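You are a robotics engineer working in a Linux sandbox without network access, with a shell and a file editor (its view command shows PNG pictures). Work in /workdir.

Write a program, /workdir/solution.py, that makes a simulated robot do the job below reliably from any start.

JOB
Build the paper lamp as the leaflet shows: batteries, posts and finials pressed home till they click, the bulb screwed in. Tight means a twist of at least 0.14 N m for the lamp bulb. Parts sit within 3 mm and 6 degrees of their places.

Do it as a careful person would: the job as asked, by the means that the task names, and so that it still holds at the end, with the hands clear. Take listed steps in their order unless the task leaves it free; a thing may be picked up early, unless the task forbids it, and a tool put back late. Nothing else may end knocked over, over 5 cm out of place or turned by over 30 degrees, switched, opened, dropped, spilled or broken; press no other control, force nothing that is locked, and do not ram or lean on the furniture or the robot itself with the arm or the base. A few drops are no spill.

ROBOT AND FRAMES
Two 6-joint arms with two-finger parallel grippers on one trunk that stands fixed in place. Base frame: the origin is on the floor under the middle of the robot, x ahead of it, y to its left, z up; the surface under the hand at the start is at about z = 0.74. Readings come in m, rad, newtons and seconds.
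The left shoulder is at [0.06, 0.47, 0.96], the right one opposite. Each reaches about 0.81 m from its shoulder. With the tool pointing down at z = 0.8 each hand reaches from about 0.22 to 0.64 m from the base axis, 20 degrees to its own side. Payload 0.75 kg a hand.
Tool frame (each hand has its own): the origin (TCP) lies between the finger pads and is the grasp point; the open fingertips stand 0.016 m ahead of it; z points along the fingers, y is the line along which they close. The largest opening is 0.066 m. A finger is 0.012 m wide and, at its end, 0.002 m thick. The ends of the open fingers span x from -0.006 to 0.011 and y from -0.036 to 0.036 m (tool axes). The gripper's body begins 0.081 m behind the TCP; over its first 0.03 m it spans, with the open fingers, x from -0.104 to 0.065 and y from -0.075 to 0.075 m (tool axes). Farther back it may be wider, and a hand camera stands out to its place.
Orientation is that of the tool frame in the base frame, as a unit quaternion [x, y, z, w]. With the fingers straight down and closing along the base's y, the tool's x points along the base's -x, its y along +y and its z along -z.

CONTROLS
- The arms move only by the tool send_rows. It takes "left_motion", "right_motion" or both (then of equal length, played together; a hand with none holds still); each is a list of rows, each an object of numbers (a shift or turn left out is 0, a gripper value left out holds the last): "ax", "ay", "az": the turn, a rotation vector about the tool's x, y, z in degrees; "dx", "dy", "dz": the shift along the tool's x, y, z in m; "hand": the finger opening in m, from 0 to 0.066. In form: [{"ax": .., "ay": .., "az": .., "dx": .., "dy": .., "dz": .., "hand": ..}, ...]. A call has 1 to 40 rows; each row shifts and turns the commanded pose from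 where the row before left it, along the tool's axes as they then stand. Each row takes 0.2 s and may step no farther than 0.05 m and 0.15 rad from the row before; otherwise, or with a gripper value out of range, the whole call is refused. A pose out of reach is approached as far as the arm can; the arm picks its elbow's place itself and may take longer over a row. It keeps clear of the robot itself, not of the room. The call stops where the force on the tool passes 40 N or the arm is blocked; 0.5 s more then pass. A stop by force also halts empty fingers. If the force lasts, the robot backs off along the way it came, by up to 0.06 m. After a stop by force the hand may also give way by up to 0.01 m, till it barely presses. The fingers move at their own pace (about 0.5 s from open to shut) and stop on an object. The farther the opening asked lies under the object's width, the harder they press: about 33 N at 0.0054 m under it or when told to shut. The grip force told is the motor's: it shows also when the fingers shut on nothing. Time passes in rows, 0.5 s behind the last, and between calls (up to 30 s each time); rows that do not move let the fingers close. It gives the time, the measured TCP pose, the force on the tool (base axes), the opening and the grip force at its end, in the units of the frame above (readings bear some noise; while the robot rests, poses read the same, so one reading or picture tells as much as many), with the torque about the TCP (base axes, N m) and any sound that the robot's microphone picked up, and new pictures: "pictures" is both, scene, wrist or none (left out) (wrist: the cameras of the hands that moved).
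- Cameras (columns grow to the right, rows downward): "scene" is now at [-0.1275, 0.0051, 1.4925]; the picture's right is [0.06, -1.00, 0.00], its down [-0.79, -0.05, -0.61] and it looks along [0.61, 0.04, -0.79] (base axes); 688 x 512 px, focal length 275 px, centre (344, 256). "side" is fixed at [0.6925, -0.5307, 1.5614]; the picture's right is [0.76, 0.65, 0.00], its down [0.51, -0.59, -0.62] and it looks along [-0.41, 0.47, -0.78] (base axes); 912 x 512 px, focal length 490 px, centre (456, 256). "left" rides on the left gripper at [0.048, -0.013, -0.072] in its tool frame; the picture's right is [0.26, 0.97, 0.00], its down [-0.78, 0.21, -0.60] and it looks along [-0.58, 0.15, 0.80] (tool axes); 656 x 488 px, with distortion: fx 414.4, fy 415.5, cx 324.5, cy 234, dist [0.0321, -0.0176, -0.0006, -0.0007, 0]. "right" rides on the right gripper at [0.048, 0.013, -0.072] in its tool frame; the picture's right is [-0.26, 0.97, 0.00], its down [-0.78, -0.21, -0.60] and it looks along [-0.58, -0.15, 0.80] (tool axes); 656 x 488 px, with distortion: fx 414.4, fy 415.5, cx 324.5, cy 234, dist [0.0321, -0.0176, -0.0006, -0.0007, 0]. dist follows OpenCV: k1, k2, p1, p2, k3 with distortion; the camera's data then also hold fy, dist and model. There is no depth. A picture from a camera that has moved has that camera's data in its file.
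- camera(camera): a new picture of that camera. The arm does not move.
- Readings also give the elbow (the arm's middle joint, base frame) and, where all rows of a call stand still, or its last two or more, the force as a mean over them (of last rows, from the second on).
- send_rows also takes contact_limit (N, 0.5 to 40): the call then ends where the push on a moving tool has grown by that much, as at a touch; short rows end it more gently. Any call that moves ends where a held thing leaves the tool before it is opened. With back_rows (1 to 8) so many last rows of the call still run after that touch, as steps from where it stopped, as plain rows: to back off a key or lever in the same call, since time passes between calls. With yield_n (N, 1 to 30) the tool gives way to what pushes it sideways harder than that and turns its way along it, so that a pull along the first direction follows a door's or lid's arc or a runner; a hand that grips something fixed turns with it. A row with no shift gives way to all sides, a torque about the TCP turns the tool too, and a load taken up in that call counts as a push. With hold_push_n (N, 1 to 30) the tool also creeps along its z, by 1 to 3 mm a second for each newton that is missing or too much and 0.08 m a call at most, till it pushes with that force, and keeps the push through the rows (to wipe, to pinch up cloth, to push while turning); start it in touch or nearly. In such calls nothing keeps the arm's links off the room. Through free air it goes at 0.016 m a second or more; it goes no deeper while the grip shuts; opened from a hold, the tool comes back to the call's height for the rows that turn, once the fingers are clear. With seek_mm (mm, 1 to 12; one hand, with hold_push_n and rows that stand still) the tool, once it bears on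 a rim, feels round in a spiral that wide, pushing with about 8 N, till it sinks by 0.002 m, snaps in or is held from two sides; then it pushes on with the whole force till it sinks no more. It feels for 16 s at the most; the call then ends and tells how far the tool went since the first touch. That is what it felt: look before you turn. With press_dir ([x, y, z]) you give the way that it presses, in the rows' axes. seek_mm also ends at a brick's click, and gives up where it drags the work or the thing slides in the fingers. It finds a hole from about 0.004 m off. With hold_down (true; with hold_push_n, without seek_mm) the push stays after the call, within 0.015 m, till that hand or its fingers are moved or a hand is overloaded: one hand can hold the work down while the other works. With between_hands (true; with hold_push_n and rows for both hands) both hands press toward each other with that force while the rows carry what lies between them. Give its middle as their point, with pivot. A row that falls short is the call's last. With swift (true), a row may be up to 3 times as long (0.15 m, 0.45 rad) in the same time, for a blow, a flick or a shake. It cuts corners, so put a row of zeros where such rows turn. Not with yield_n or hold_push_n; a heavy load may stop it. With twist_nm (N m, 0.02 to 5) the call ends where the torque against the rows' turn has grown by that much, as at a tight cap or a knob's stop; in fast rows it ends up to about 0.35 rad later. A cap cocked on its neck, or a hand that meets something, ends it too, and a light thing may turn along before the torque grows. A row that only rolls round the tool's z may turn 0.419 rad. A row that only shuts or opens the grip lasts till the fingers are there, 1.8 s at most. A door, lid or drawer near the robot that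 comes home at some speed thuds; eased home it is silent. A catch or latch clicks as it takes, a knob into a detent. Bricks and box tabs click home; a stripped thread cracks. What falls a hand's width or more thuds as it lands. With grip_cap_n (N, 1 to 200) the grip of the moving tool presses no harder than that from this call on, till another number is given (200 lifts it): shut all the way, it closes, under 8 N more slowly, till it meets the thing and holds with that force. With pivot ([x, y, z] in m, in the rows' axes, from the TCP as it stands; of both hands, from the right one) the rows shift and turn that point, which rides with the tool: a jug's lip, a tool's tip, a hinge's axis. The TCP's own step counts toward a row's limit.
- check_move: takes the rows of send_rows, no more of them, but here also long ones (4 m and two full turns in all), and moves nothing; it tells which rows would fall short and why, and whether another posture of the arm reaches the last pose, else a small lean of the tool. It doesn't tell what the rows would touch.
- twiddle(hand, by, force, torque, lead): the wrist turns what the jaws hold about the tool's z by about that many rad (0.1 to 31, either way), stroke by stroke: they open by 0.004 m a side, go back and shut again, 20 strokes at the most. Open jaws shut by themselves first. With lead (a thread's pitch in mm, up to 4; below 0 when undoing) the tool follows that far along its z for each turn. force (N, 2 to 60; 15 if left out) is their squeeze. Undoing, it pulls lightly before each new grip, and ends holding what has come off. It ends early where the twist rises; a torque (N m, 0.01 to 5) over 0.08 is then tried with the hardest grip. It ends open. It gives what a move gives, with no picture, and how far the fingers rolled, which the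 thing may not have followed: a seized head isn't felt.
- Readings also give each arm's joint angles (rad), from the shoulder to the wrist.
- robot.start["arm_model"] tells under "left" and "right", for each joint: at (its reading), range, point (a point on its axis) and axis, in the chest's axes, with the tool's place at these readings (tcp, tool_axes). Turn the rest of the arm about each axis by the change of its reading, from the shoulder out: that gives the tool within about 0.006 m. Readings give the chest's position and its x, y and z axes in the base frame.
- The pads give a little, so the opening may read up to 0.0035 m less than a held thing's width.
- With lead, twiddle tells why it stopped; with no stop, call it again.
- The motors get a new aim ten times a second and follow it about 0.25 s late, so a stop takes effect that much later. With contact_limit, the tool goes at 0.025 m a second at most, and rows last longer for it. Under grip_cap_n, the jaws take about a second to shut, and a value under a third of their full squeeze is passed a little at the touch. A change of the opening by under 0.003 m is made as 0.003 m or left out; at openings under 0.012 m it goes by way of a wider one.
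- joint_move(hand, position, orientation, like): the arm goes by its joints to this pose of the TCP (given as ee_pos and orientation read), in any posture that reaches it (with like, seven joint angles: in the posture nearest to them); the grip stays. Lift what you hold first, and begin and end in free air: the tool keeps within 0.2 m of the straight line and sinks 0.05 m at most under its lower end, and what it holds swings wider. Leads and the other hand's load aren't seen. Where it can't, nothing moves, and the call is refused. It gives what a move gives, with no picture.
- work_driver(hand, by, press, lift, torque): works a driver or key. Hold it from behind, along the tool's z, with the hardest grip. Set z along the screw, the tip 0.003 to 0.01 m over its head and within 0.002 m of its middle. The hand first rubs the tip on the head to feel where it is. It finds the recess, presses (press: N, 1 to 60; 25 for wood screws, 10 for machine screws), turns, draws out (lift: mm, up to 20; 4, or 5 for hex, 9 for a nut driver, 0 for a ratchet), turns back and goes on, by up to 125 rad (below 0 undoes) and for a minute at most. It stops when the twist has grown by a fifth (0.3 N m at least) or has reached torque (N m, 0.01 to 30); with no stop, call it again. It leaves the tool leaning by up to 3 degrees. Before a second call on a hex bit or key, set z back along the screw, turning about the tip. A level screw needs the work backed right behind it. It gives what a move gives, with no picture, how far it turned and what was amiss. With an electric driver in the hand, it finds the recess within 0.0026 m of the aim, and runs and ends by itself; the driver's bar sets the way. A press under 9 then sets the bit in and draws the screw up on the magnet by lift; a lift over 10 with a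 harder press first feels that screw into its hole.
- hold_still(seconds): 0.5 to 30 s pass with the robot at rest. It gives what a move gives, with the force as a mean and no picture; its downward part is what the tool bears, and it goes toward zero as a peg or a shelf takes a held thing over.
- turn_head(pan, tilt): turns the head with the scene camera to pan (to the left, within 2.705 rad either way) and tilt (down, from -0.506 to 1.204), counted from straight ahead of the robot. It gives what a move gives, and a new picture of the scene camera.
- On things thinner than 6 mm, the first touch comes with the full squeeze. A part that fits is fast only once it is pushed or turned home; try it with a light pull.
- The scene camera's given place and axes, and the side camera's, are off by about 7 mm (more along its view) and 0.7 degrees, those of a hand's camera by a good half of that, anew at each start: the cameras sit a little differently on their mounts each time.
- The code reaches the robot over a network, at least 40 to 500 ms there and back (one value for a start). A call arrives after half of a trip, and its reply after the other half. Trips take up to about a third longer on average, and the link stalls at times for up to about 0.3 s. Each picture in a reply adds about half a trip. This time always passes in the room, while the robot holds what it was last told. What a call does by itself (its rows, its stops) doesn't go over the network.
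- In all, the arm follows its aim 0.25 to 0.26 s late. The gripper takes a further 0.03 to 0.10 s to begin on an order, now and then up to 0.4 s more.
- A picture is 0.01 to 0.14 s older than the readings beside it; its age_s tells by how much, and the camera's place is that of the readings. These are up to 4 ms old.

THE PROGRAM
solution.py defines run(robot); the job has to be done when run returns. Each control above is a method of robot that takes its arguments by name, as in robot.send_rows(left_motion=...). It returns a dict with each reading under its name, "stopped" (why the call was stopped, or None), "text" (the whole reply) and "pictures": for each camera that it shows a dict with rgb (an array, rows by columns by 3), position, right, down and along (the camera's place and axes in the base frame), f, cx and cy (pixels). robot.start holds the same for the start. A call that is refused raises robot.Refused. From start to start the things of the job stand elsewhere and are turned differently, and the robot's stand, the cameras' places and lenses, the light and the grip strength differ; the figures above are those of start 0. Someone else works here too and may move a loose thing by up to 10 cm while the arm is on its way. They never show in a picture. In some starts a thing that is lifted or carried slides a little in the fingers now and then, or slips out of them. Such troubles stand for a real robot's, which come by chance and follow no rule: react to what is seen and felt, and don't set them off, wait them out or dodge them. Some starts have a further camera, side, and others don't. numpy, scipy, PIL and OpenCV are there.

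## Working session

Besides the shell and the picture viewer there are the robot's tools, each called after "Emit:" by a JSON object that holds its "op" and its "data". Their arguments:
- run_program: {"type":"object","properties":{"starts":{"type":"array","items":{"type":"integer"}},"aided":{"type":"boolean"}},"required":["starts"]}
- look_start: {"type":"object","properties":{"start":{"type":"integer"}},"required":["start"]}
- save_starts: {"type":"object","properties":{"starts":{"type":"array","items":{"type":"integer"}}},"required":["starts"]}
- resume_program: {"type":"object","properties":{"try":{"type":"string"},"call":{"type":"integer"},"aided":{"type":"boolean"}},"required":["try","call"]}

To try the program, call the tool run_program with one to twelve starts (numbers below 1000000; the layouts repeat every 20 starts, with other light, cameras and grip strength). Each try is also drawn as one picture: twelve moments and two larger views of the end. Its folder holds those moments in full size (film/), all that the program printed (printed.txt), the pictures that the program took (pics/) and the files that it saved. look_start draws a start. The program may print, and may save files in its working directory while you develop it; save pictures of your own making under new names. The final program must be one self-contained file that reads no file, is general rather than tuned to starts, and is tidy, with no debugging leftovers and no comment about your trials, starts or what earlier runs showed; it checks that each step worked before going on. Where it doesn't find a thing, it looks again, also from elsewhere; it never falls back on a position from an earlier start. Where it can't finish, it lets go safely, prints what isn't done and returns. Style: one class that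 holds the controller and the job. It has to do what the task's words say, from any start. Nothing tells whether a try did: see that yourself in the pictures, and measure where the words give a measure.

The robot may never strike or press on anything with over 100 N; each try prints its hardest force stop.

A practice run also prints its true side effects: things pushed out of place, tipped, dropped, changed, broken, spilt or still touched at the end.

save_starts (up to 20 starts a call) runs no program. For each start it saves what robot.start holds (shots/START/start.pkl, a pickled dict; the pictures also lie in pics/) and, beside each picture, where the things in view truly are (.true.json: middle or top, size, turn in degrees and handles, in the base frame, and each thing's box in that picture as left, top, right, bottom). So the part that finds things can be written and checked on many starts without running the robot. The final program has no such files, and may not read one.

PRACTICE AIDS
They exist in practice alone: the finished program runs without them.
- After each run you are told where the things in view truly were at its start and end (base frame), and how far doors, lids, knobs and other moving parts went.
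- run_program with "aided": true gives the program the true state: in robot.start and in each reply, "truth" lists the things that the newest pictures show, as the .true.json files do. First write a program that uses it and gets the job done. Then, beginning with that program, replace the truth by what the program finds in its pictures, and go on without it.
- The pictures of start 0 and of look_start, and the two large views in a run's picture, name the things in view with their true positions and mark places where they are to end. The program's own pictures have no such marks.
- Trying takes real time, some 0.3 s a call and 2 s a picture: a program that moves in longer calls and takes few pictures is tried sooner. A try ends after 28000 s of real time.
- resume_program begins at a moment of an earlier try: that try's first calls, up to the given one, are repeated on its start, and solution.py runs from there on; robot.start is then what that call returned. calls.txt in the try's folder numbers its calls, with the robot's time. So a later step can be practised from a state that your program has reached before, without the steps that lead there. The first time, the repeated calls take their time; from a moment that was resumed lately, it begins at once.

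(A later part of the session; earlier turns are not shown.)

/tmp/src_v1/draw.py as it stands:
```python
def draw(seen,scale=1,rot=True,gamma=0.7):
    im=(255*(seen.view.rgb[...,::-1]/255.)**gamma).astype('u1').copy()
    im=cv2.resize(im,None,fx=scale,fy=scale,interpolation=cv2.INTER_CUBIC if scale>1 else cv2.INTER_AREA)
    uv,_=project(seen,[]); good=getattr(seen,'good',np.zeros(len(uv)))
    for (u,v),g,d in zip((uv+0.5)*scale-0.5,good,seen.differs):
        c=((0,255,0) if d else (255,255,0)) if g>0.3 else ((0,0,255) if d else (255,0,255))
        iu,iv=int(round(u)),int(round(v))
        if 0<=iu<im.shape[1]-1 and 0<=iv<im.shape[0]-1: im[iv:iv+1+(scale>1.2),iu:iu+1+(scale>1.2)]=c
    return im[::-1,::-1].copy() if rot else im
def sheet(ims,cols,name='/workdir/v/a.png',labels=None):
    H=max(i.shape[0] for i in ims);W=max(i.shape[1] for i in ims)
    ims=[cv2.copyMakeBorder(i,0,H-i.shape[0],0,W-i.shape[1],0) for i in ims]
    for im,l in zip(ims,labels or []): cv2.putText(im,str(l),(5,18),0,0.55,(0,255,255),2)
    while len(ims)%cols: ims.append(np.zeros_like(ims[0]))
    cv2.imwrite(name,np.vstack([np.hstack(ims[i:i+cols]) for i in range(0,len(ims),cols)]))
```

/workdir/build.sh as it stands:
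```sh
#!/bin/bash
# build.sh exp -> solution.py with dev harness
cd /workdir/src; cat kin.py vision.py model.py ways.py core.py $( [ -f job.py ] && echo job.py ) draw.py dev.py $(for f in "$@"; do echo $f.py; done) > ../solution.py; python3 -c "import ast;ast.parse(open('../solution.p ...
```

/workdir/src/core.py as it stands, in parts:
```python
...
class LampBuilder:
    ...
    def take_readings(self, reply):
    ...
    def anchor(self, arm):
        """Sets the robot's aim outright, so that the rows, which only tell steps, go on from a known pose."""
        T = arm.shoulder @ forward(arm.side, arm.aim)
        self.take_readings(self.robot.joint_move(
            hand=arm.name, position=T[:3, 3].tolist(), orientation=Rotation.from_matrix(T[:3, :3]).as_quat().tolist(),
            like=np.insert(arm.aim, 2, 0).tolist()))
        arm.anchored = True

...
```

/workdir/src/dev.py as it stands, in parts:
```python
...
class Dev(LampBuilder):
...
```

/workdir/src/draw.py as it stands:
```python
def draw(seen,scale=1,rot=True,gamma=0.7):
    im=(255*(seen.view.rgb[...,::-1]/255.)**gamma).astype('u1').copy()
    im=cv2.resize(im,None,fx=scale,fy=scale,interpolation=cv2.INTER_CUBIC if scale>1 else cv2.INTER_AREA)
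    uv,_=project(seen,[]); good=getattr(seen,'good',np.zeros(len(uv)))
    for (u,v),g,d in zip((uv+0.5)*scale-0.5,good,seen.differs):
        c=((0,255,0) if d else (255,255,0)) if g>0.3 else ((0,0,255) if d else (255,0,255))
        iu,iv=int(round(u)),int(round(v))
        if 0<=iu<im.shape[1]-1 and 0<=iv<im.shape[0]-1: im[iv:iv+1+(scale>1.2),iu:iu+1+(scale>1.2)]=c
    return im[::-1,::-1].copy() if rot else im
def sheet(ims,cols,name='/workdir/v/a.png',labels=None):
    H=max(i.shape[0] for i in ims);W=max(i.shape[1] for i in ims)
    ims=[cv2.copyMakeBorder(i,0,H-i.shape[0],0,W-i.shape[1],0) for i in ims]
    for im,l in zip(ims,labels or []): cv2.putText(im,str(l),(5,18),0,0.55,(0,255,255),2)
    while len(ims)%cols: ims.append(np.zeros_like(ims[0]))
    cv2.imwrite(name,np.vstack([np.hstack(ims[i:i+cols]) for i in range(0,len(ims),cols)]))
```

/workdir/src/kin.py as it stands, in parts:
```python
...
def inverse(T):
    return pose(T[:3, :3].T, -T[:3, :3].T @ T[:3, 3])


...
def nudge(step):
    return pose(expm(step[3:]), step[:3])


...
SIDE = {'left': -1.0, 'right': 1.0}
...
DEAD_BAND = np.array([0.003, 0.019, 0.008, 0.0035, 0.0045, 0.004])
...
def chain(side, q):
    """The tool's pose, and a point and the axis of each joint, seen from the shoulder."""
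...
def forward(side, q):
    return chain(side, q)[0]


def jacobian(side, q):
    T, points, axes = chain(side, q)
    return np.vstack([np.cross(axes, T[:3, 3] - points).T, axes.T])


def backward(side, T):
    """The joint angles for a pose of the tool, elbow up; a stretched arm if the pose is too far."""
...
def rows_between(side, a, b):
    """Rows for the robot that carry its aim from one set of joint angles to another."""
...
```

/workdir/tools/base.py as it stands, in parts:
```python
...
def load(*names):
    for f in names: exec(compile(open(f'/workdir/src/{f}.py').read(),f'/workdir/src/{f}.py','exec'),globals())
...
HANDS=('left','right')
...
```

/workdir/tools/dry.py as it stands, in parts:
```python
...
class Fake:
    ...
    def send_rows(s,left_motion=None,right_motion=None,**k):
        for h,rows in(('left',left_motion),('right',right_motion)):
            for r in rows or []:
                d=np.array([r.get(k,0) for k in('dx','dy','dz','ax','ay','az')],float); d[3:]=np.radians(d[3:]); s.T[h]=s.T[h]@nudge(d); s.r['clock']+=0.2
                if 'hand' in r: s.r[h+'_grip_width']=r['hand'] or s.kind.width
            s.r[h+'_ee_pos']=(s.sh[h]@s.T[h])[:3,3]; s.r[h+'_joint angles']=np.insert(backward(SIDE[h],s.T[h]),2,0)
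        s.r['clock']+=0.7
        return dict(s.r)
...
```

View /workdir/runs/013_start2/film.png

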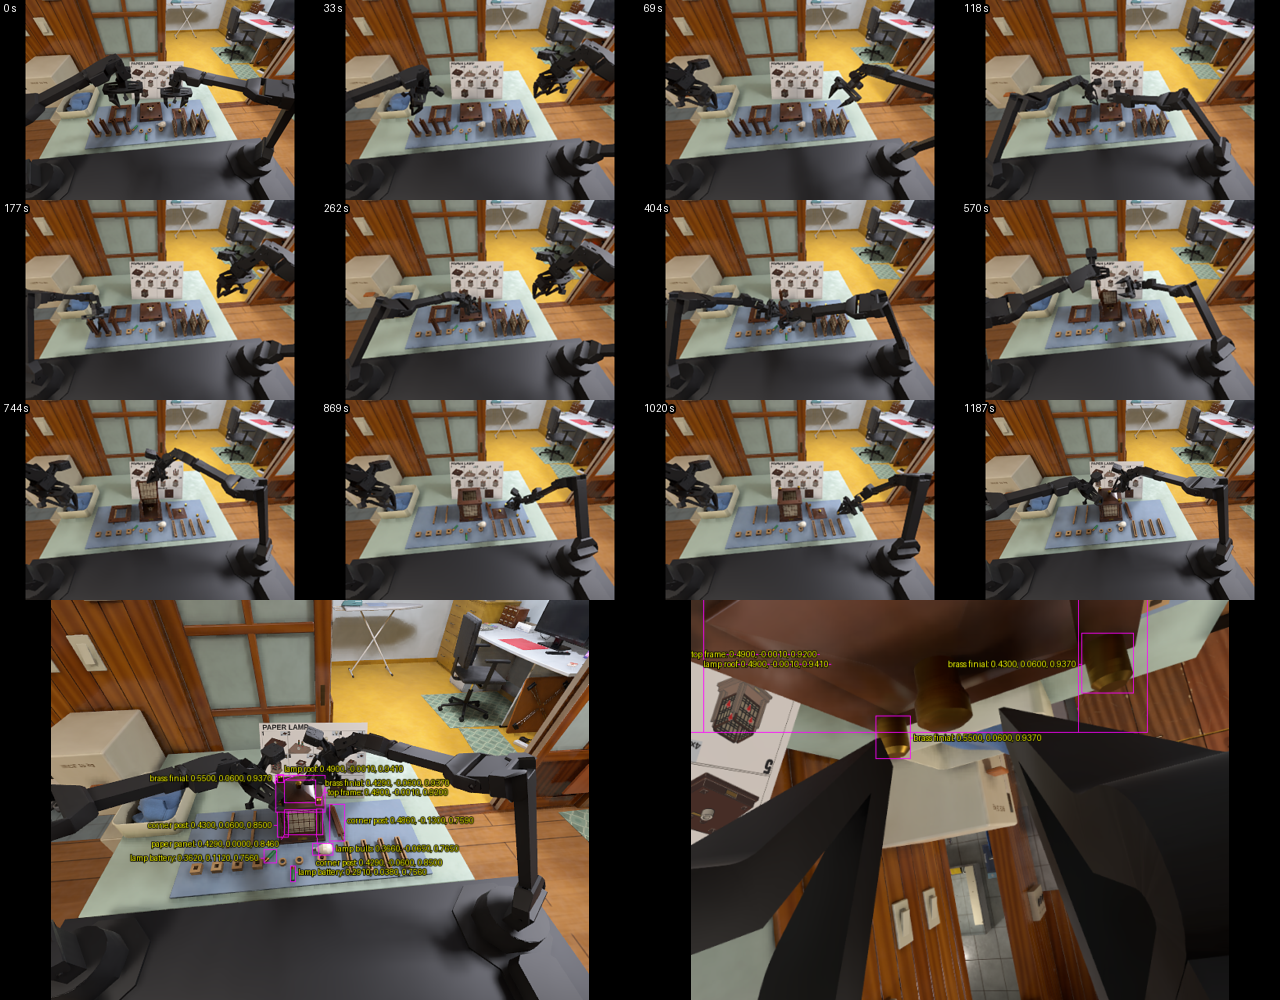

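```bash
cd /workdir; cat tools/base.py; python3 tools/lagfit2.py 013_start2 013_start5 013_start25 013_start7 013_start8
```

```text
import pickle,sys,time,json,glob
def load(*names):
    for f in names: exec(compile(open(f'/workdir/src/{f}.py').read(),f'/workdir/src/{f}.py','exec'),globals())
load('kin','vision','model','ways')
np.set_printoptions(precision=4,suppress=True,linewidth=200)
HANDS=('left','right')
exec(open('/workdir/src/draw.py').read())
def picture_file(run,call):
    cams=[int(l.split()[0]) for l in open(f'/workdir/runs/{run}/calls.txt') if l.split()[-1]=='camera']
    files=sorted(f for f in glob.glob(f'/workdir/runs/{run}/pics/*.png') if '/000_' not in f)
    files.sort(key=lambda f:int(f.split('/')[-1].split('_')[0]))
    return files[cams.index(call)-len(cams)]
013_start2 left 50 rms [5.9 9.1 5.7 7.2 4.4 8.7] W [0. 0. 0. 0. 0. 0.] sag [ -1.5 -15.6  -7.5   3.5  -2.5  -3.2] db [ 3.7 14.6  8.7  4.1  4.4  1. ]
013_start2 left 50 rms [5.5 8.9 5.8 5.7 3.5 7.8] W [-0.3 -0.3 -0.1  8.8  2.2  0.5] sag [ 0.5 -8.7 -7.3 -1.7 -3.6  0.9] db [ 3.2 14.9  8.7  3.6  4.2  2.6]
013_start2 right 69 rms [2.8 9.8 8.7 5.8 5.4 8.1] W [0. 0. 0. 0. 0. 0.] sag [  1.1 -21.4  -6.    1.9  -1.4   1.6] db [ 1.3 17.   8.2  4.1  3.1  2.3]
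013_start2 right 69 rms [2.6 9.3 7.9 5.8 5.3 7.7] W [ 0.2 -0.7 -1.2 -2.3  3.8  0.4] sag [ -0.4 -16.4  -1.9   2.8  -4.2   0.1] db [ 1.3 17.1  8.   4.1  3.2  3.9]
013_start5 left 11 rms [ 4.2 12.1 10.4  4.4  7.6  5.8] W [0. 0. 0. 0. 0. 0.] sag [  0.6 -17.1  -5.5  -2.1   1.1   1.6] db [ 2.8 13.7 12.6  4.   6.1  6.7]
013_start5 left 11 rms [ 2.7 13.   7.7  3.3  7.2  4.7] W [ 2.6  2.2 -0.6  6.   3.3 -3.2] sag [-3.2 -9.6 -4.9 -3.9 -2.2 -5.4] db [ 2.1 13.6  9.6  2.8  4.5  4.8]
013_start5 right 43 rms [ 3.4 12.2 12.   6.2  7.   6.9] W [0. 0. 0. 0. 0. 0.] sag [  1.6 -20.2   0.2   9.   -6.2   2.2] db [ 3.2 15.9  0.9 -0.6  4.4  7.2]
013_start5 right 43 rms [ 3.2 14.3  8.5  6.4  6.3  5.8] W [ 0.2  1.8 -1.   5.6 -3.7 -1.7] sag [  1.7 -20.4  -8.2  10.1  -4.    2.1] db [ 2.9 17.1  5.3 -1.   5.6  4.1]
013_start25 left 11 rms [ 6.2 12.1  5.4  2.7  3.3  6.4] W [0. 0. 0. 0. 0. 0.] sag [ -1.  -19.   -6.6  -1.1  -0.8  -0.6] db [ 1.6 14.6  8.8  7.2  2.4  3. ]
013_start25 left 11 rms [ 6.5 12.1  5.3  2.7  3.1  6.3] W [ 0.7  0.7 -0.6  8.   2.5 -0.6] sag [ -0.6 -11.8  -5.7  -5.2  -2.7   0.2] db [ 1.1 15.   9.7  6.3  2.   2.8]
013_start25 right 21 rms [ 2.5 12.   9.6  4.1  5.4  4.4] W [0. 0. 0. 0. 0. 0.] sag [  0.8 -17.8  -6.8   3.8   1.5   0.6] db [ 4.6 18.9 10.4  7.5  5.7  0.8]
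013_start25 right 21 rms [ 2.2 11.8  8.8  4.1  4.9  4.3] W [-1.  -0.7 -0.7 -4.4  2.6 -0.8] sag [  0.8 -17.4   3.3   2.5  -3.6   1.5] db [ 4.9 18.6  8.   7.2  4.7  4. ]
013_start7 left 18 rms [ 2.7 10.2  3.3  3.9  2.   4.5] W [0. 0. 0. 0. 0. 0.] sag [  0.8 -20.3  -4.7   1.1   0.2   0.6] db [ 3.2 14.9  7.2  6.3  4.9  3.1]
013_start7 left 18 rms [1.5 9.7 3.  3.6 1.9 3.4] W [ 0.1  0.4 -1.2  3.9  8.1 -0.4] sag [ -0.4 -10.4  -1.9   3.5  -3.   -2.5] db [ 2.8 15.   6.6  6.1  5.2  3.8]
013_start7 right 19 rms [ 2.6 11.7  5.1  3.8  3.6  2.6] W [0. 0. 0. 0. 0. 0.] sag [ -0.8 -21.2  -2.2   0.9  -2.8   0.2] db [ 4.1 12.   7.5  5.   5.3  5.7]
013_start7 right 19 rms [ 2.2 11.4  5.1  3.7  3.4  2.4] W [ 0.1 -0.  -0.2 -2.2 -1.8 -0.3] sag [  0.3 -20.3  -2.2  -2.   -3.1   2.1] db [ 4.3 12.4  7.8  4.9  5.5  5.6]
013_start8 left 9 rms [ 2.2 13.4  3.1  4.1  3.4  2.6] W [0. 0. 0. 0. 0. 0.] sag [  0.7 -19.4  -5.9   2.7  -1.1  -1. ] db [ 3.8 17.2  8.7  7.   3.9  4.6]
013_start8 left 9 rms [ 1.8 13.2  2.5  3.2  2.4  2.5] W [-0.7 -1.5 -0.6  0.8  8.4  1. ] sag [  1.  -11.4  -4.2   6.6  -3.5  -1.1] db [ 3.2 18.  10.1  6.   4.2  4.6]
013_start8 right 12 rms [ 2.2 17.7  2.5  4.3  4.6  6.4] W [0. 0. 0. 0. 0. 0.] sag [ -0.2 -15.7  -6.2   5.4  -0.1  -1.8] db [ 2.  10.9  7.9  3.2  6.7  4.4]
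013_start8 right 12 rms [ 2.1 17.9  2.3  3.8  4.6  6.3] W [ 0.9 -0.4  0.4 -2.7 -1.   0.5] sag [ -0.5 -14.   -8.6   1.6   0.5  -0.5] db [ 1.8 10.9  7.6  3.1  7.   4.8]
```

```bash
cd /workdir; cat > tools/fine.py <<'EOF'
import sys,pickle,glob
exec(open('/workdir/tools/base.py').read())
run=sys.argv[1]; t0,t1=map(float,sys.argv[2:4])
L=[e for e in pickle.load(open(f'/workdir/runs/{run}/log.pkl','rb')) if 'rows' in e]
np.set_printoptions(precision=1,suppress=True,linewidth=200,formatter={'float':lambda x:f'{x:6.1f}'})
for e in L:
    if not t0<=e['r']['clock']<=t1: continue
    s=SIDE[e['h']]
    T=forward(s,e['aim0']); qs=[e['aim0']]
    for r in e['rows'][::-1]:
        d=np.array([r.get(k,0) for k in('dx','dy','dz','ax','ay','az')],float); d[3:]=np.radians(d[3:]); T=T@inverse(nudge(d)); qs.append(backward(s,T))
    qs=qs[::-1]
    print(e['h'],e['r']['clock'],len(e['rows']),'q0',e['q0'].round(2).tolist(),'F',e['r'][e['h']+'_force'])
    for q in (qs if len(qs)<12 else qs[:1]+qs[-5:]): print('     aim',(q-e['q0'])*1e3)
    print('     got',(e['q']-e['q0'])*1e3,' lag',(e['aim0']-e['q'])*1e3, 'dxyz',(forward(s,e['q'])-forward(s,e['q0']))[:3,3]*1e3)
EOF
python3 tools/fine.py 013_start2 116 129
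```

```text
left 118.0 18 q0 [0.75, -0.48, 1.75, 0.0, 1.66, 0.4] F [-23.1, 12.7, 0.8]
     aim [   3.9   -5.0   -9.1    0.2   -6.7    8.1]
     aim [-165.7 1057.5 -647.6  401.5 -360.8 -1110.7]
     aim [-177.3 1132.9 -692.9  430.0 -386.1 -1189.8]
     aim [-188.9 1208.2 -738.2  458.4 -411.4 -1268.8]
     aim [-200.5 1283.5 -783.4  486.9 -436.7 -1347.9]
     aim [-211.8 1356.5 -827.3  514.5 -461.2 -1424.5]
     got [-207.9 1354.0 -806.5  500.9 -449.1 -1417.0]  lag [  -3.9    2.5  -20.7   13.6  -12.1   -7.5] dxyz [ 280.0 -214.5 -290.0]
right 120.4 2 q0 [0.88, 0.87, 1.15, -0.97, 0.82, 1.42] F [-14.3, -17.5, 3.6]
     aim [   0.5  -24.8   -1.1   -3.6   -1.9    4.1]
     aim [ -15.8    2.2  -38.8   91.7    5.3  -75.3]
     aim [ -15.8    2.2  -38.8   91.7    5.3  -75.3]
     got [ -12.5    3.3  -16.4   92.6    2.7  -72.4]  lag [  -3.4   -1.1  -22.4   -0.8    2.6   -2.9] dxyz [  -1.6   -1.8   -5.9]
right 122.8 3 q0 [0.86, 0.87, 1.13, -0.87, 0.82, 1.34] F [0.1, 0.2, 4.5]
     aim [  -2.2   -4.0  -18.5   -1.6    3.9   -1.6]
     aim [  -5.3    0.4  -27.3   -6.4   -4.9   -1.3]
     aim [  -5.3    7.2   -2.6  -12.7  -10.0    7.4]
     aim [  -5.3    7.2   -2.6  -12.7  -10.0    7.4]
     got [  -3.1   14.2   -4.0  -10.0   -6.3    9.3]  lag [  -2.2   -7.0    1.4   -2.7   -3.7   -1.9] dxyz [   2.0   -1.0   -6.3]
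right 124.2 3 q0 [0.86, 0.89, 1.12, -0.88, 0.81, 1.35] F [4.4, 6.0, 2.7]
     aim [  -2.2   -7.0    1.4   -2.7   -3.7   -1.9]
     aim [   2.3  -47.6  -23.2    6.0    8.0  -10.7]
     aim [   2.3  -12.9    1.6   -2.2   -3.4   -0.9]
     aim [   2.3  -12.9    1.6   -2.2   -3.4   -0.9]
     got [  -0.0    0.1    2.7    0.2   -3.5    2.0]  lag [   2.4  -13.0   -1.1   -2.4    0.1   -2.9] dxyz [  -0.4    0.1   -1.0]
right 125.5 3 q0 [0.86, 0.89, 1.13, -0.88, 0.81, 1.36] F [6.7, 9.3, 1.6]
     aim [   2.4  -13.0   -1.1   -2.4    0.1   -2.9]
     aim [   3.6  -47.7  -25.9    5.8   11.5  -12.7]
     aim [   3.6  -18.9   -3.5   -2.1    3.8   -3.9]
     aim [   3.6  -18.9   -3.5   -2.1    3.8   -3.9]
     got [   0.6    0.2    2.3   -7.1   -1.7    9.0]  lag [   2.9  -19.1   -5.8    5.0    5.5  -12.9] dxyz [   0.1   -0.0   -0.2]
right 126.9 3 q0 [0.86, 0.89, 1.13, -0.89, 0.81, 1.36] F [6.8, 8.4, -1.7]
     aim [   2.9  -19.1   -5.8    5.0    5.5  -12.9]
     aim [   3.5  -47.9  -28.1   12.9   13.2  -21.6]
     aim [   3.5  -25.1  -10.5   11.3    7.4  -13.9]
     aim [   3.5  -25.1  -10.5   11.3    7.4  -13.9]
     got [   0.4   -0.2   -4.9   12.1    3.1  -12.0]  lag [   3.1  -24.9   -5.6   -0.8    4.3   -1.9] dxyz [  -0.6    0.9    0.6]
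right 128.2 3 q0 [0.86, 0.89, 1.12, -0.88, 0.81, 1.35] F [0.9, 2.4, 3.5]
     aim [   3.1  -24.9   -5.6   -0.8    4.3   -1.9]
     aim [   3.1  -14.8   -4.3  -10.3   -2.6    8.9]
     aim [   3.1   -9.9   -3.4  -19.7   -6.9   19.7]
     aim [   3.1   -9.9   -3.4  -19.7   -6.9   19.7]
     got [  -0.4   -0.0    0.4   -9.0   -6.7   12.0]  lag [   3.5   -9.9   -3.7  -10.7   -0.3    7.7] dxyz [   1.2    0.8    0.9]
```

```bash
cd /workdir; grep -h anchor runs/013_*/dev.txt; grep -n "joint_move" -B2 -A2 runs/013_start2/calls.txt | head -40; grep -h "anchor" -A3 runs/013_start8/dev.txt | head -30
```

```text
[3 4] anchor left [-0.4 -2.2  5.7 -5.3 -3.4  0. ] [ 3.3 -4.4  0.1 -1.  -0.1  2. ]
[5 7] anchor right [ 1.4 -2.2  4.7 -0.5  1.9 -1. ] [ 7.  -6.3  4.1 -3.1 -1.5  3. ]
[3 4] anchor left [12.8 -2.3  3.7 -9.1 -1.3 12. ] [ 2.5  1.1 -3.8 -1.9  0.2 -2. ]
[5 7] anchor right [-0.5 -0.8  1.8  3.6  7.4 -7. ] [-1.9 -7.3 -0.3  2.2  2.1 -2. ]
[3 4] anchor left [-3.   0.8  5.4  0.8 -1.6 -4. ] [ 8.1  4.1 -7.6 -6.9 -0.9  9. ]
[5 8] anchor right [-3.1 -0.3  0.4 -2.1  5.8 -5. ] [-7.3  0.5 -6.2  5.2  3.4 -9. ]
[3 4] anchor left [ 2.5 -2.8  3.  -5.4  4.2 -4. ] [ 0.6  0.2 -0.6 -0.2  1.6  0. ]
[5 7] anchor right [ 0.  -0.4  2.3  5.   7.5 -5. ] [-0.8 -3.9  2.   1.6  0.1  0. ]
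[3 4] anchor left [ 0.3 -0.8  2.8 -4.7  8.8  0. ] [-2.1 -2.2 -2.3  1.2 -1.2 -5. ]
[5 6] anchor right [-4.8 -1.1  2.4  5.2  6.7 -9. ] [ 1.  -1.7 -2.6 -0.7  2.3  2. ]
1-1 0.2 s camera
2-2 4.0 s send_rows
3:3 5.0 s joint_move
4-4 7.4 s send_rows
5:5 8.3 s joint_move
6-6 11.0 s send_rows
7-7 12.4 s send_rows
[3 4] anchor left [ 0.3 -0.8  2.8 -4.7  8.8  0. ] [-2.1 -2.2 -2.3  1.2 -1.2 -5. ]
[5 6] anchor right [-4.8 -1.1  2.4  5.2  6.7 -9. ] [ 1.  -1.7 -2.6 -0.7  2.3  2. ]
[12 13] mount left 0.9188 [-3.4  0.1  5.   3.  -7.4  1. ]
[13 13] see 1 left [ -10.    -0.9   11.6 -114.   -27.4   61.5] [  0.86 861.08]
[13 13] identify bulb [-0.1218 -0.0699  0.0061] [-0.2613 -0.9249  0.2761] 0.7401 0.9001 0.6733
```

```bash
cd /workdir; cat > tools/torq.py <<'EOF'
import sys,pickle,glob
exec(open('/workdir/tools/base.py').read())
np.set_printoptions(precision=3,suppress=True,linewidth=200)
for run in sys.argv[1:]:
    L=[e for e in pickle.load(open(f'/workdir/runs/{run}/log.pkl','rb')) if 'rows' in e]
    for h in HANDS:
        s=SIDE[h]; X=[];Y=[];Q=[]
        for e in L:
            if e['h']!=h: continue
            if 'out of reach' in e['r']['text'] or e['r']['stopped']: break
            w=np.r_[e['r'][h+'_force'],e['r'][h+'_wrist_torque']]
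            tau=jacobian(s,e['q']).T@w
            X.append(e['aim0']-e['q']);Y.append(tau);Q.append(e['q'])
        X,Y,Q=map(np.array,(X,Y,Q))
        if len(X)<20: continue
        print(run,h,len(X))
        for j in range(6):
            A=np.c_[X[:,j],np.ones(len(X))]
            c=np.linalg.lstsq(A,Y[:,j],rcond=None)[0]
            r=Y[:,j]-A@c
            print('  j',j,'K',c[0].round(1),'zero at lag',(-c[1]/c[0]*1e3).round(1),'res (mrad)',abs(r.std()/c[0]*1e3).round(1),'tau std',Y[:,j].std().round(3),'tau pct',np.percentile(Y[:,j],[5,25,50,75,95]))
EOF
python3 tools/torq.py 013_start2 013_start5
```

```text
013_start2 left 187
  j 0 K -45.6 zero at lag 2.1 res (mrad) 31.7 tau std 1.458 tau pct [-2.239 -0.887  0.034  1.214  2.661]
  j 1 K -93.9 zero at lag -21.8 res (mrad) 21.4 tau std 2.598 tau pct [-3.913 -1.982 -0.649  0.929  2.985]
  j 2 K -265.9 zero at lag -8.9 res (mrad) 10.0 tau std 3.698 tau pct [-5.41  -3.202 -0.908  2.978  5.13 ]
  j 3 K -31.1 zero at lag -1.1 res (mrad) 19.2 tau std 0.665 tau pct [-0.994 -0.57  -0.064  0.388  0.884]
  j 4 K 10.2 zero at lag -10.5 res (mrad) 239.8 tau std 2.437 tau pct [-3.727 -1.773 -0.001  1.931  3.752]
  j 5 K -1.8 zero at lag -0.3 res (mrad) 34.8 tau std 0.064 tau pct [-0.083 -0.044 -0.004  0.041  0.091]
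013_start2 right 264
  j 0 K -22.5 zero at lag -7.7 res (mrad) 70.6 tau std 1.589 tau pct [-2.819 -0.969 -0.136  0.686  2.217]
  j 1 K -140.7 zero at lag -23.4 res (mrad) 15.7 tau std 4.012 tau pct [-4.558 -2.444 -0.902  0.579  3.129]
  j 2 K -136.9 zero at lag -15.5 res (mrad) 23.9 tau std 3.688 tau pct [-6.343 -3.5   -2.052  1.747  4.293]
  j 3 K -40.0 zero at lag 3.4 res (mrad) 15.5 tau std 0.744 tau pct [-0.95  -0.257  0.172  0.446  1.062]
  j 4 K -44.0 zero at lag -16.6 res (mrad) 52.0 tau std 2.316 tau pct [-4.697 -2.281 -0.561  0.815  2.816]
  j 5 K -0.6 zero at lag 8.7 res (mrad) 100.0 tau std 0.057 tau pct [-0.071 -0.036 -0.003  0.035  0.092]
013_start5 right 167
  j 0 K -193.8 zero at lag -3.2 res (mrad) 7.3 tau std 1.549 tau pct [-3.144 -2.25  -1.088 -0.021  2.094]
  j 1 K -60.5 zero at lag -29.5 res (mrad) 35.6 tau std 2.625 tau pct [-6.182 -0.686  0.573  1.582  4.135]
  j 2 K -66.6 zero at lag 7.5 res (mrad) 51.8 tau std 3.53 tau pct [-5.076 -3.143 -0.073  3.17   5.328]
  j 3 K -27.3 zero at lag -0.0 res (mrad) 15.4 tau std 0.471 tau pct [-1.189 -0.331 -0.014  0.177  0.492]
  j 4 K 35.8 zero at lag -17.7 res (mrad) 89.8 tau std 3.223 tau pct [-4.278 -2.44  -0.013  3.57   5.607]
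  j 5 K -1.4 zero at lag -9.8 res (mrad) 51.6 tau std 0.073 tau pct [-0.125 -0.058 -0.013  0.039  0.088]
```

```bash
cd /workdir; cat > tools/lagfit3.py <<'EOF'
import sys,pickle,glob
exec(open('/workdir/tools/base.py').read())
np.set_printoptions(precision=1,suppress=True,linewidth=200,formatter={'float':lambda x:f'{x:6.1f}'})
def grav(s,q,m=(1.0,0.9,0.9)):
    T,p,a=chain(s,q); coms=[(p[1]+p[2])/2,(p[2]+p[3])/2,p[3]+0.08*T[:3,2]]
    out=np.zeros(6)
    for k,(c,mm) in enumerate(zip(coms,m)):
        for j in range((2,3,6)[k]): out[j]+=a[j]@np.cross(c-p[j],[0,0,-9.81*mm])
    return out
def aims(e):
    s=SIDE[e['h']]; T=forward(s,e['aim0']); qs=[e['aim0']]
    for r in e['rows'][::-1]:
        d=np.array([r.get(k,0) for k in('dx','dy','dz','ax','ay','az')],float); d[3:]=np.radians(d[3:]); T=T@inverse(nudge(d)); qs.append(backward(s,T))
    return np.array(qs[::-1])
if __name__=='__main__':
  j=int(sys.argv[1])
  for run in sys.argv[2:]:
    L=[e for e in pickle.load(open(f'/workdir/runs/{run}/log.pkl','rb')) if 'rows' in e]
    for h in HANDS:
        s=SIDE[h]; E=[e for e in L if e['h']==h]; R=[]
        for e,n in zip(E,E[1:]):
            if 'out of reach' in e['r']['text'] or e['r']['stopped']: break
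            A=aims(e)[:,j]; d=np.diff(A); d=d[np.abs(d)>1e-5]
            if len(d)<2: continue
            k=len(d)-1
            while k>0 and d[k-1]*d[-1]>0: k-=1
            if abs(d[k:].sum())<3*DEAD_BAND[j]+0.01 or abs(e['q'][j]-e['q0'][j])<0.01: continue
            R.append((np.sign(d[-1]),grav(s,e['q'])[j],d[-1]*1e3,(e['aim0']-e['q'])[j]*1e3,(e['aim0']-n['q0'])[j]*1e3,n['r']['clock']-e['r']['clock']-0.2*len(n['rows']),sum(not r for r in e['rows']),e['r']['clock']))
        print(run,h,'dir grav lastrow lag lag_later dt rest clock')
        for r in sorted(R): print(np.array(r))
EOF
python3 tools/lagfit3.py 1 013_start2 | sed -n '/right/,$p'
```

```text
013_start2 right dir grav lastrow lag lag_later dt rest clock
[  -1.0    2.0  -14.5  -12.2   -4.2   30.4    0.0  167.1]
[  -1.0    2.0  -56.3   -8.5   -6.0   36.1    0.0    7.4]
[  -1.0    2.1  -13.6  -13.2   -5.5   33.9    0.0  352.8]
[  -1.0    2.1  -30.3  -21.6  -12.5   26.2    0.0  795.5]
[  -1.0    2.1   -7.0  -19.5  -15.0    9.3    0.0  555.4]
[  -1.0    2.1  -27.0  -20.0  -12.3   31.2    0.0  234.0]
[  -1.0    2.1  -10.7  -21.0  -21.0    5.4    0.0   81.0]
[  -1.0    3.5   -2.0  -26.1  -28.5    1.2    0.0  725.1]
[  -1.0    3.8  -12.6  -26.4  -28.8    1.4    0.0  736.0]
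[  -1.0    4.3   -8.2  -32.6  -34.6    1.6    0.0   68.8]
[  -1.0    4.8  -11.7  -37.3  -38.6    1.3    0.0  662.5]
[  -1.0    5.7  -13.8  -40.4  -37.8    1.2    0.0  936.8]
[  -1.0    6.0   -6.2  -36.6  -35.2    2.4    0.0  525.1]
[  -1.0    6.1  -12.9  -37.0  -39.1    2.2    0.0  443.1]
[  -1.0    6.7  -11.8  -43.4  -41.9    1.3    0.0 1020.4]
[  -1.0    6.9  -32.6  -39.7  -40.5    1.5    0.0   65.7]
[  -1.0    7.3  -10.9  -45.0  -47.2    2.2    0.0 1152.0]
[  -1.0    7.8  -13.3  -49.1  -51.4    1.4    0.0  872.3]
[  -1.0    8.2  -12.8  -36.8  -28.6   15.6    0.0 1124.1]
[  -1.0    8.5   -2.0  -37.1  -37.1    0.7    0.0 1083.6]
[  -1.0    8.5  -18.6  -54.0  -54.8    2.0    0.0  788.3]
[  -1.0    8.6  -16.9  -48.4  -45.0    6.9    0.0  713.8]
[  -1.0    8.8  -17.7  -50.6  -50.6    0.8    0.0  669.0]
[  -1.0    8.9  -21.9  -35.4  -32.3    6.4    0.0 1056.0]
[  -1.0    9.1  -20.0  -48.6  -45.0    6.5    0.0 1000.6]
[  -1.0    9.5   -9.0  -44.9  -44.9    0.9    0.0 1027.5]
[  -1.0    9.7  -21.8  -56.0  -58.1    3.9    0.0  157.4]
[  -1.0    9.9  -31.1  -51.4  -46.4    9.3    0.0  910.3]
[  -1.0   10.1  -16.8  -57.3  -50.3   11.1    0.0  499.3]
[  -1.0   10.2   -7.9  -57.5  -59.8    2.1    0.0  100.3]
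[   1.0    3.9   30.6   -1.0   -3.9    1.3    1.0  727.1]
[   1.0    4.7    2.1   -7.5   -9.1    1.3    0.0  655.0]
[   1.0    4.9   19.1   -5.0   -8.4    1.5    0.0   71.2]
[   1.0    5.7   39.2    4.0    4.0    1.1    0.0   45.5]
[   1.0    5.8    4.4   -9.4   -6.9    1.1    0.0  926.4]
[   1.0    6.1   10.8   -4.4   -6.0    1.2    0.0  434.5]
[   1.0    6.2   29.1   -8.8  -10.1    1.2    0.0  517.8]
[   1.0    6.8    9.1   -3.1   -3.1    1.1    0.0 1011.1]
[   1.0    7.1    1.4    2.1   -1.9    1.2    0.0 1144.9]
[   1.0    7.1   13.7   -2.5   -2.5    0.7    0.0  532.5]
[   1.0    7.5   18.4   -1.9   -4.4    1.3    0.0  865.1]
[   1.0    7.6   39.0   -3.0  -18.4   76.8    0.0  270.4]
[   1.0    7.7   28.4   -6.4  -17.2   31.6    0.0  824.5]
[   1.0    7.8    4.8   -1.6   -3.4    1.6    0.0   63.1]
[   1.0    8.8   32.9   -5.4  -14.7   37.6    0.0  390.3]
[   1.0    8.8   10.8   -9.4   -9.4    0.8    0.0  744.2]
[   1.0    8.8   14.5   -3.1   -7.6    1.3    0.0 1067.4]
[   1.0    8.9   29.5   -6.8   -6.7    3.0    0.0   56.9]
[   1.0    9.3    1.2   -7.4   -7.4    0.8    0.0 1162.6]
[   1.0    9.3    1.1   -3.5   -3.5    0.8    0.0  943.4]
[   1.0    9.7    3.4   -7.3  -10.1    1.5    0.0   92.4]
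[   1.0    9.7   51.3  -10.6  -18.1   29.1    0.0  201.1]
[   1.0    9.9    7.6   -6.0   -6.0    0.7    0.0  111.6]
[   1.0    9.9   28.4   -7.0  -21.0   76.1    0.0  570.3]
[   1.0   10.0   24.5  -10.1  -11.7    1.5    1.0   94.7]
[   1.0   10.3   71.3    5.5    5.5    0.7    0.0  454.9]
[   1.0   10.5   25.1   11.8   11.8    0.7    0.0  880.3]
```

```bash
cd /workdir; for j in 2 3 4; do python3 tools/lagfit3.py $j 013_start2 | sed -n '/right/,$p' | awk 'NR%2==1'; done
```

```text
013_start2 right dir grav lastrow lag lag_later dt rest clock
[  -1.0    2.5  -16.6   -4.7   -4.7    1.1    1.0  869.1]
[  -1.0    3.1   -5.7  -16.8  -16.7    1.4    0.0  736.0]
[  -1.0    3.4   -7.4  -17.9  -17.6    2.4    0.0  525.1]
[  -1.0    3.5  -21.0  -16.6  -11.0    3.0    0.0   56.9]
[  -1.0    3.7   -1.2  -14.5  -11.2    1.5    0.0   92.4]
[  -1.0    3.9  -32.6   -7.4   -7.4    0.9    1.0   96.8]
[  -1.0    4.0   -8.7  -14.8  -14.8    5.4    0.0   81.0]
[  -1.0    4.0  -29.2  -14.2   -6.4    2.1    0.0  549.3]
[  -1.0    4.2  -27.8  -32.2  -32.2    0.7    0.0  454.9]
[  -1.0    4.3  -13.0  -19.8   -3.9    1.9    0.0  961.7]
[   1.0    2.0    1.6    4.7    4.5    1.2    0.0  434.5]
[   1.0    2.6    5.6   -3.4   -1.6    1.2    0.0 1144.9]
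[   1.0    3.0    3.5   -1.1   -1.9    1.2    0.0  725.1]
[   1.0    3.3   19.4    2.1   -1.2    1.1    1.0  519.8]
[   1.0    3.5   10.8   10.2   20.0    1.3    0.0 1067.4]
[   1.0    3.6   39.8   10.6    1.1   76.1    0.0  570.3]
[   1.0    3.9    5.2    2.5    3.1    2.0    1.0  705.7]
[   1.0    3.9    9.2   -3.4   -3.4    1.1    0.0   45.5]
[   1.0    3.9    4.5    2.7    2.7    0.7    0.0  111.6]
[   1.0    3.9   19.1   11.1   13.8    3.9    0.0  157.4]
[   1.0    3.9   24.3    8.8   -3.9   36.1    0.0    7.4]
[   1.0    4.0   10.0    0.9   -6.6   26.2    0.0  795.5]
[   1.0    4.0    5.6   -2.3   -7.9    9.3    0.0  555.4]
[   1.0    4.0   21.8    5.0    9.4    1.5    0.0   65.7]
[   1.0    4.0    7.5   -5.4   -4.7    2.0    1.0  701.9]
[   1.0    4.1   59.1   -3.2   -3.2    0.7    0.0 1083.6]
[   1.0    4.2    9.5    0.3    2.9    1.9    1.0  698.0]
[   1.0    4.2    9.7    7.4    8.8    2.0    1.0  772.5]
[   1.0    4.2   47.4   12.4   12.4    0.8    0.0  744.2]
[   1.0    4.3   24.5  -20.2  -11.6    1.8    1.0  472.1]
[   1.0    4.3   43.4    9.1    9.1    0.7    1.0  757.7]
[   1.0    4.3   12.3    3.2   -0.8    6.5    0.0 1000.6]
[   1.0    4.3    2.7   -4.6   -4.6    0.8    0.0 1162.6]
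[   1.0    4.3    7.9    0.2    0.2    0.8    0.0  943.4]
[   1.0    4.5   13.5  -31.5  -31.5    0.7    0.0  880.3]
013_start2 right dir grav lastrow lag lag_later dt rest clock
[  -1.0   -0.3   -5.9  -14.2  -14.2    0.7    2.0 1180.0]
[  -1.0   -0.3   -7.1   -3.3   -3.3    1.3    0.0 1020.4]
[  -1.0   -0.3   -9.8   17.1   17.1    0.9    1.0   96.8]
[  -1.0   -0.3  -12.5  -38.6  -38.6    0.8    2.0 1118.0]
[  -1.0   -0.2  -18.1    4.9    7.3    1.5    0.0   71.2]
[  -1.0   -0.2   -9.3  -28.2  -28.2    0.8    2.0 1049.8]
[  -1.0   -0.2  -16.0  -41.5  -41.5    0.8    2.0  989.9]
[  -1.0   -0.2  -18.6  -51.4  -51.4    0.7    2.0  994.1]
[  -1.0   -0.0  -26.0   -4.5    2.1   26.2    0.0  795.5]
[  -1.0    0.0   -0.7   -0.8   -0.9    9.3    0.0  555.4]
[  -1.0    0.1  -10.9   -9.9   -7.0   37.6    0.0  390.3]
[  -1.0    0.3  -17.5   -5.1   -4.2    1.2    1.0 1146.9]
[  -1.0    0.3  -51.8   -8.6   -4.7   76.8    0.0  270.4]
[  -1.0    0.3  -29.6   11.7   14.9    1.3    1.0  727.1]
[  -1.0    0.3  -21.6   -3.3    2.1    1.3    1.0  436.5]
[  -1.0    0.3   -3.5   -6.3   -1.5    1.2    0.0  434.5]
[  -1.0    0.3  -19.6   -1.1    2.7    1.3    1.0  657.1]
[  -1.0    0.4   -8.6   -7.1   -7.1    0.7    0.0  111.6]
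[  -1.0    0.5   -8.2    3.6    3.5    2.0    1.0  701.9]
[  -1.0    0.5   -6.7   -7.1   -7.9    1.9    1.0  698.0]
[  -1.0    0.5  -11.9   -3.3   -3.4    2.0    1.0  686.0]
[   1.0   -0.6   11.2    3.4    4.0    1.8    1.0  472.1]
[   1.0   -0.6    7.1    7.9   10.0    1.8    1.0  484.1]
[   1.0   -0.6   46.9   11.3    7.2   29.1    0.0  201.1]
[   1.0   -0.5   46.6    3.9    3.2    3.0    0.0   56.9]
[   1.0   -0.4   10.6    9.0    6.8    1.9    1.0  760.4]
[   1.0   -0.4    6.5    6.0    6.0    0.8    0.0  744.2]
[   1.0   -0.4    9.3   19.0   18.5    2.0    1.0  780.4]
[   1.0   -0.3   41.5   12.3   13.4    1.5    0.0   65.7]
[   1.0   -0.3    3.1   -3.3   -2.4    1.5    0.0   92.4]
[   1.0   -0.3   19.2    6.6    5.3    1.3    0.0  865.1]
[   1.0   -0.2   11.4    5.8    7.5    1.3    1.0  867.2]
[   1.0   -0.2   21.1   13.1   13.1    0.8    1.0 1014.8]
[   1.0   -0.2   30.5    7.5    7.5    1.1    0.0   45.5]
[   1.0   -0.2   15.8   -5.0   -5.0    0.9    0.0 1027.5]
[   1.0   -0.2   23.7    1.5    1.5    0.7    1.0  930.1]
[   1.0   -0.2   26.7    2.0    2.0    0.7    1.0 1071.3]
[   1.0   -0.2   14.0    7.4   11.4    1.2    1.0 1069.5]
[   1.0    0.0    7.6    2.5    0.4   30.4    0.0  167.1]
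[   1.0    0.3   32.6   61.5   61.5    0.8    2.0  150.7]
[   1.0    0.3   28.7   43.2   43.2    0.7    2.0  145.6]
[   1.0    0.3   23.2   45.3   45.3    0.7    2.0  141.4]
[   1.0    0.4   16.8   41.9   41.9    0.8    2.0  137.1]
[   1.0    0.4    4.8   -4.9    1.3    2.2    0.0  443.1]
013_start2 right dir grav lastrow lag lag_later dt rest clock
[  -1.0   -0.6   -1.1   -1.6    1.0    1.2    0.0  434.5]
[  -1.0   -0.4   -3.6   -8.8   -8.2    1.1    0.0  926.4]
[  -1.0   -0.4  -11.7   -6.0   -6.0    0.9    1.0  659.0]
[  -1.0   -0.4  -16.1   -7.9   -3.7    1.3    1.0  657.1]
[  -1.0   -0.3   -5.7  -13.2  -12.0    1.1    0.0 1011.1]
[  -1.0   -0.3   -8.7    1.7    3.8    1.2    1.0 1146.9]
[  -1.0   -0.3  -14.2   -3.5   -3.5    0.8    1.0  729.0]
[  -1.0   -0.2   -0.5    5.9   10.4    1.2    0.0  725.1]
[  -1.0   -0.2  -23.5    4.3    8.1    1.1    1.0  519.8]
[  -1.0   -0.1  -32.0   -6.0   -0.2   76.8    0.0  270.4]
[  -1.0   -0.0   -2.4   -0.6   -1.7    1.8    1.0  484.1]
[  -1.0    0.0  -17.6   -3.9   -2.4   31.6    0.0  824.5]
[  -1.0    0.0   -7.6   -6.6   -6.6    0.7    0.0  111.6]
[  -1.0    0.1   -7.4   -7.9   -8.7    2.0    1.0  780.4]
[  -1.0    0.1   -9.3   -7.2   -7.9    1.9    1.0  776.5]
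[  -1.0    0.2  -18.1   -3.3   -0.1    2.0    1.0  686.0]
[  -1.0    0.2  -12.0   -6.1   -9.9    1.2    1.0 1069.5]
[  -1.0    0.2  -27.1  -11.3  -11.3    0.7    0.0  454.9]
[  -1.0    0.2  -43.4   -1.9   -1.9    0.8    0.0  669.0]
[  -1.0    0.2  -30.0  -15.8  -11.6   37.6    0.0  390.3]
[  -1.0    0.3   -9.3   -1.7   -2.4    1.6    0.0   63.1]
[  -1.0    0.3   -2.6   -7.3   -7.3    0.8    0.0 1162.6]
[  -1.0    0.3  -10.7  -11.9  -16.8    1.9    0.0  995.4]
[  -1.0    0.3  -74.6    1.0    1.0    0.9    0.0 1027.5]
[  -1.0    0.5   -8.6   -1.5   -0.8    9.3    0.0  910.3]
[  -1.0    0.5  -12.3   -5.0   -4.8    1.9    1.0  898.6]
[   1.0   -0.3    6.6   -1.0   -1.2    1.3    0.0 1020.4]
[   1.0   -0.3   11.8    3.2   -2.4   76.1    0.0  570.3]
[   1.0   -0.2   10.7    2.9    1.7   11.1    0.0  499.3]
[   1.0   -0.2    3.8   -0.9    2.5    1.5    0.0   74.7]
[   1.0   -0.1   11.5    1.9    1.6    6.9    0.0  713.8]
[   1.0    0.1   10.9    4.5    2.7    2.0    0.0  788.3]
[   1.0    0.1    4.5    2.6   -0.7    2.1    0.0  100.3]
[   1.0    0.1   17.0    4.9    1.1   15.6    0.0 1124.1]
[   1.0    0.1    0.9    3.0    1.6    9.3    0.0  555.4]
[   1.0    0.1   23.8    3.6    1.4   26.2    0.0  795.5]
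[   1.0    0.1    9.1   -1.8   -3.0   30.4    0.0  167.1]
[   1.0    0.2    7.7   -0.7   -5.6    1.2    0.0 1078.4]
[   1.0    0.3    8.5    0.5   -0.2    6.5    0.0 1000.6]
[   1.0    0.3    8.7   20.3   20.3    0.8    2.0  989.9]
[   1.0    0.5    8.2   21.8   21.8    0.8    2.0  904.1]
```

```bash
cd /workdir; cat > src/exp10.py <<'EOF'
def run(robot):
    b=Dev(robot); log=[]
    aim={a.name:a.aim.copy() for a in b.arms}
    def go(qs,tag):
        rows={}
        for a in b.arms:
            rows[a.name+'_motion']=[]
            for q in qs:
                rows[a.name+'_motion']+=rows_between(a.side,aim[a.name],q); aim[a.name]=q
        n=max(map(len,rows.values()))
        for r in rows.values(): r+=[{} for _ in range(n-len(r))]
        r=robot.send_rows(**rows,pictures='none'); rec(r,tag,n)
    def rec(r,tag,n):
        b.take_readings(r)
        log.append(dict(tag=tag,n=n,t=r['clock'],aim=aim['left'].copy(),q=[a.joints.copy() for a in b.arms],raw=[np.delete(r[h+'_joint angles'],2) for h in SIDE],w=[np.r_[r[h+'_force'],r[h+'_wrist_torque']] for h in SIDE],text=r['text'] if 'out of' in r['text'] else ''))
    def hold(s,tag): rec(robot.hold_still(seconds=s),tag,0)
    P=[np.array(p) for p in([0.3,0.55,1.0,-0.8,0.8,1.3],[0.3,0.15,1.6,0.4,1.2,-0.5])]
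    go([np.array([0.5,0.0,1.4,0,1.5,0.5])],'go')
    for a in b.arms: a.aim=aim[a.name].copy(); b.anchor(a)
    for p in P:
        go([p],'go'); hold(1,'hold')
        step=np.array([2,8,4,3,3,3])*1e-3
        q=p.copy()
        for d in (1,-1,1):
            for k in range(12):
                q=q+d*step; go([q],'hyst')
            hold(2,'hold')
        for n in (1,2,4,8):
            for d in(-1,1):
                q1=q+d*step*10; go(list(np.linspace(q,q1,n+1)[1:]),f'speed{n}'); q=q1; hold(0.5,'hold'); hold(1,'hold')
    pickle.dump(log,open('log.pkl','wb'))
EOF
./build.sh exp10; python3 - <<'EOF'
exec(open('/workdir/tools/base.py').read())
for p in ([0.3,0.55,1.0,-0.8,0.8,1.3],[0.3,0.15,1.6,0.4,1.2,-0.5],[0.3,0.65,1.05,-0.8,0.8,1.3],[0.3,0.25,1.65,0.4,1.2,-0.5]):
    print(forward(1,np.array(p))[:3,3]+[0.06,-0.47,0.96])
EOF
```

```text
[ 0.7105 -0.3764  1.0937]
[ 0.4589 -0.2707  1.0126]
[ 0.7132 -0.3755  1.007 ]
[ 0.4487 -0.2739  0.9532]
```

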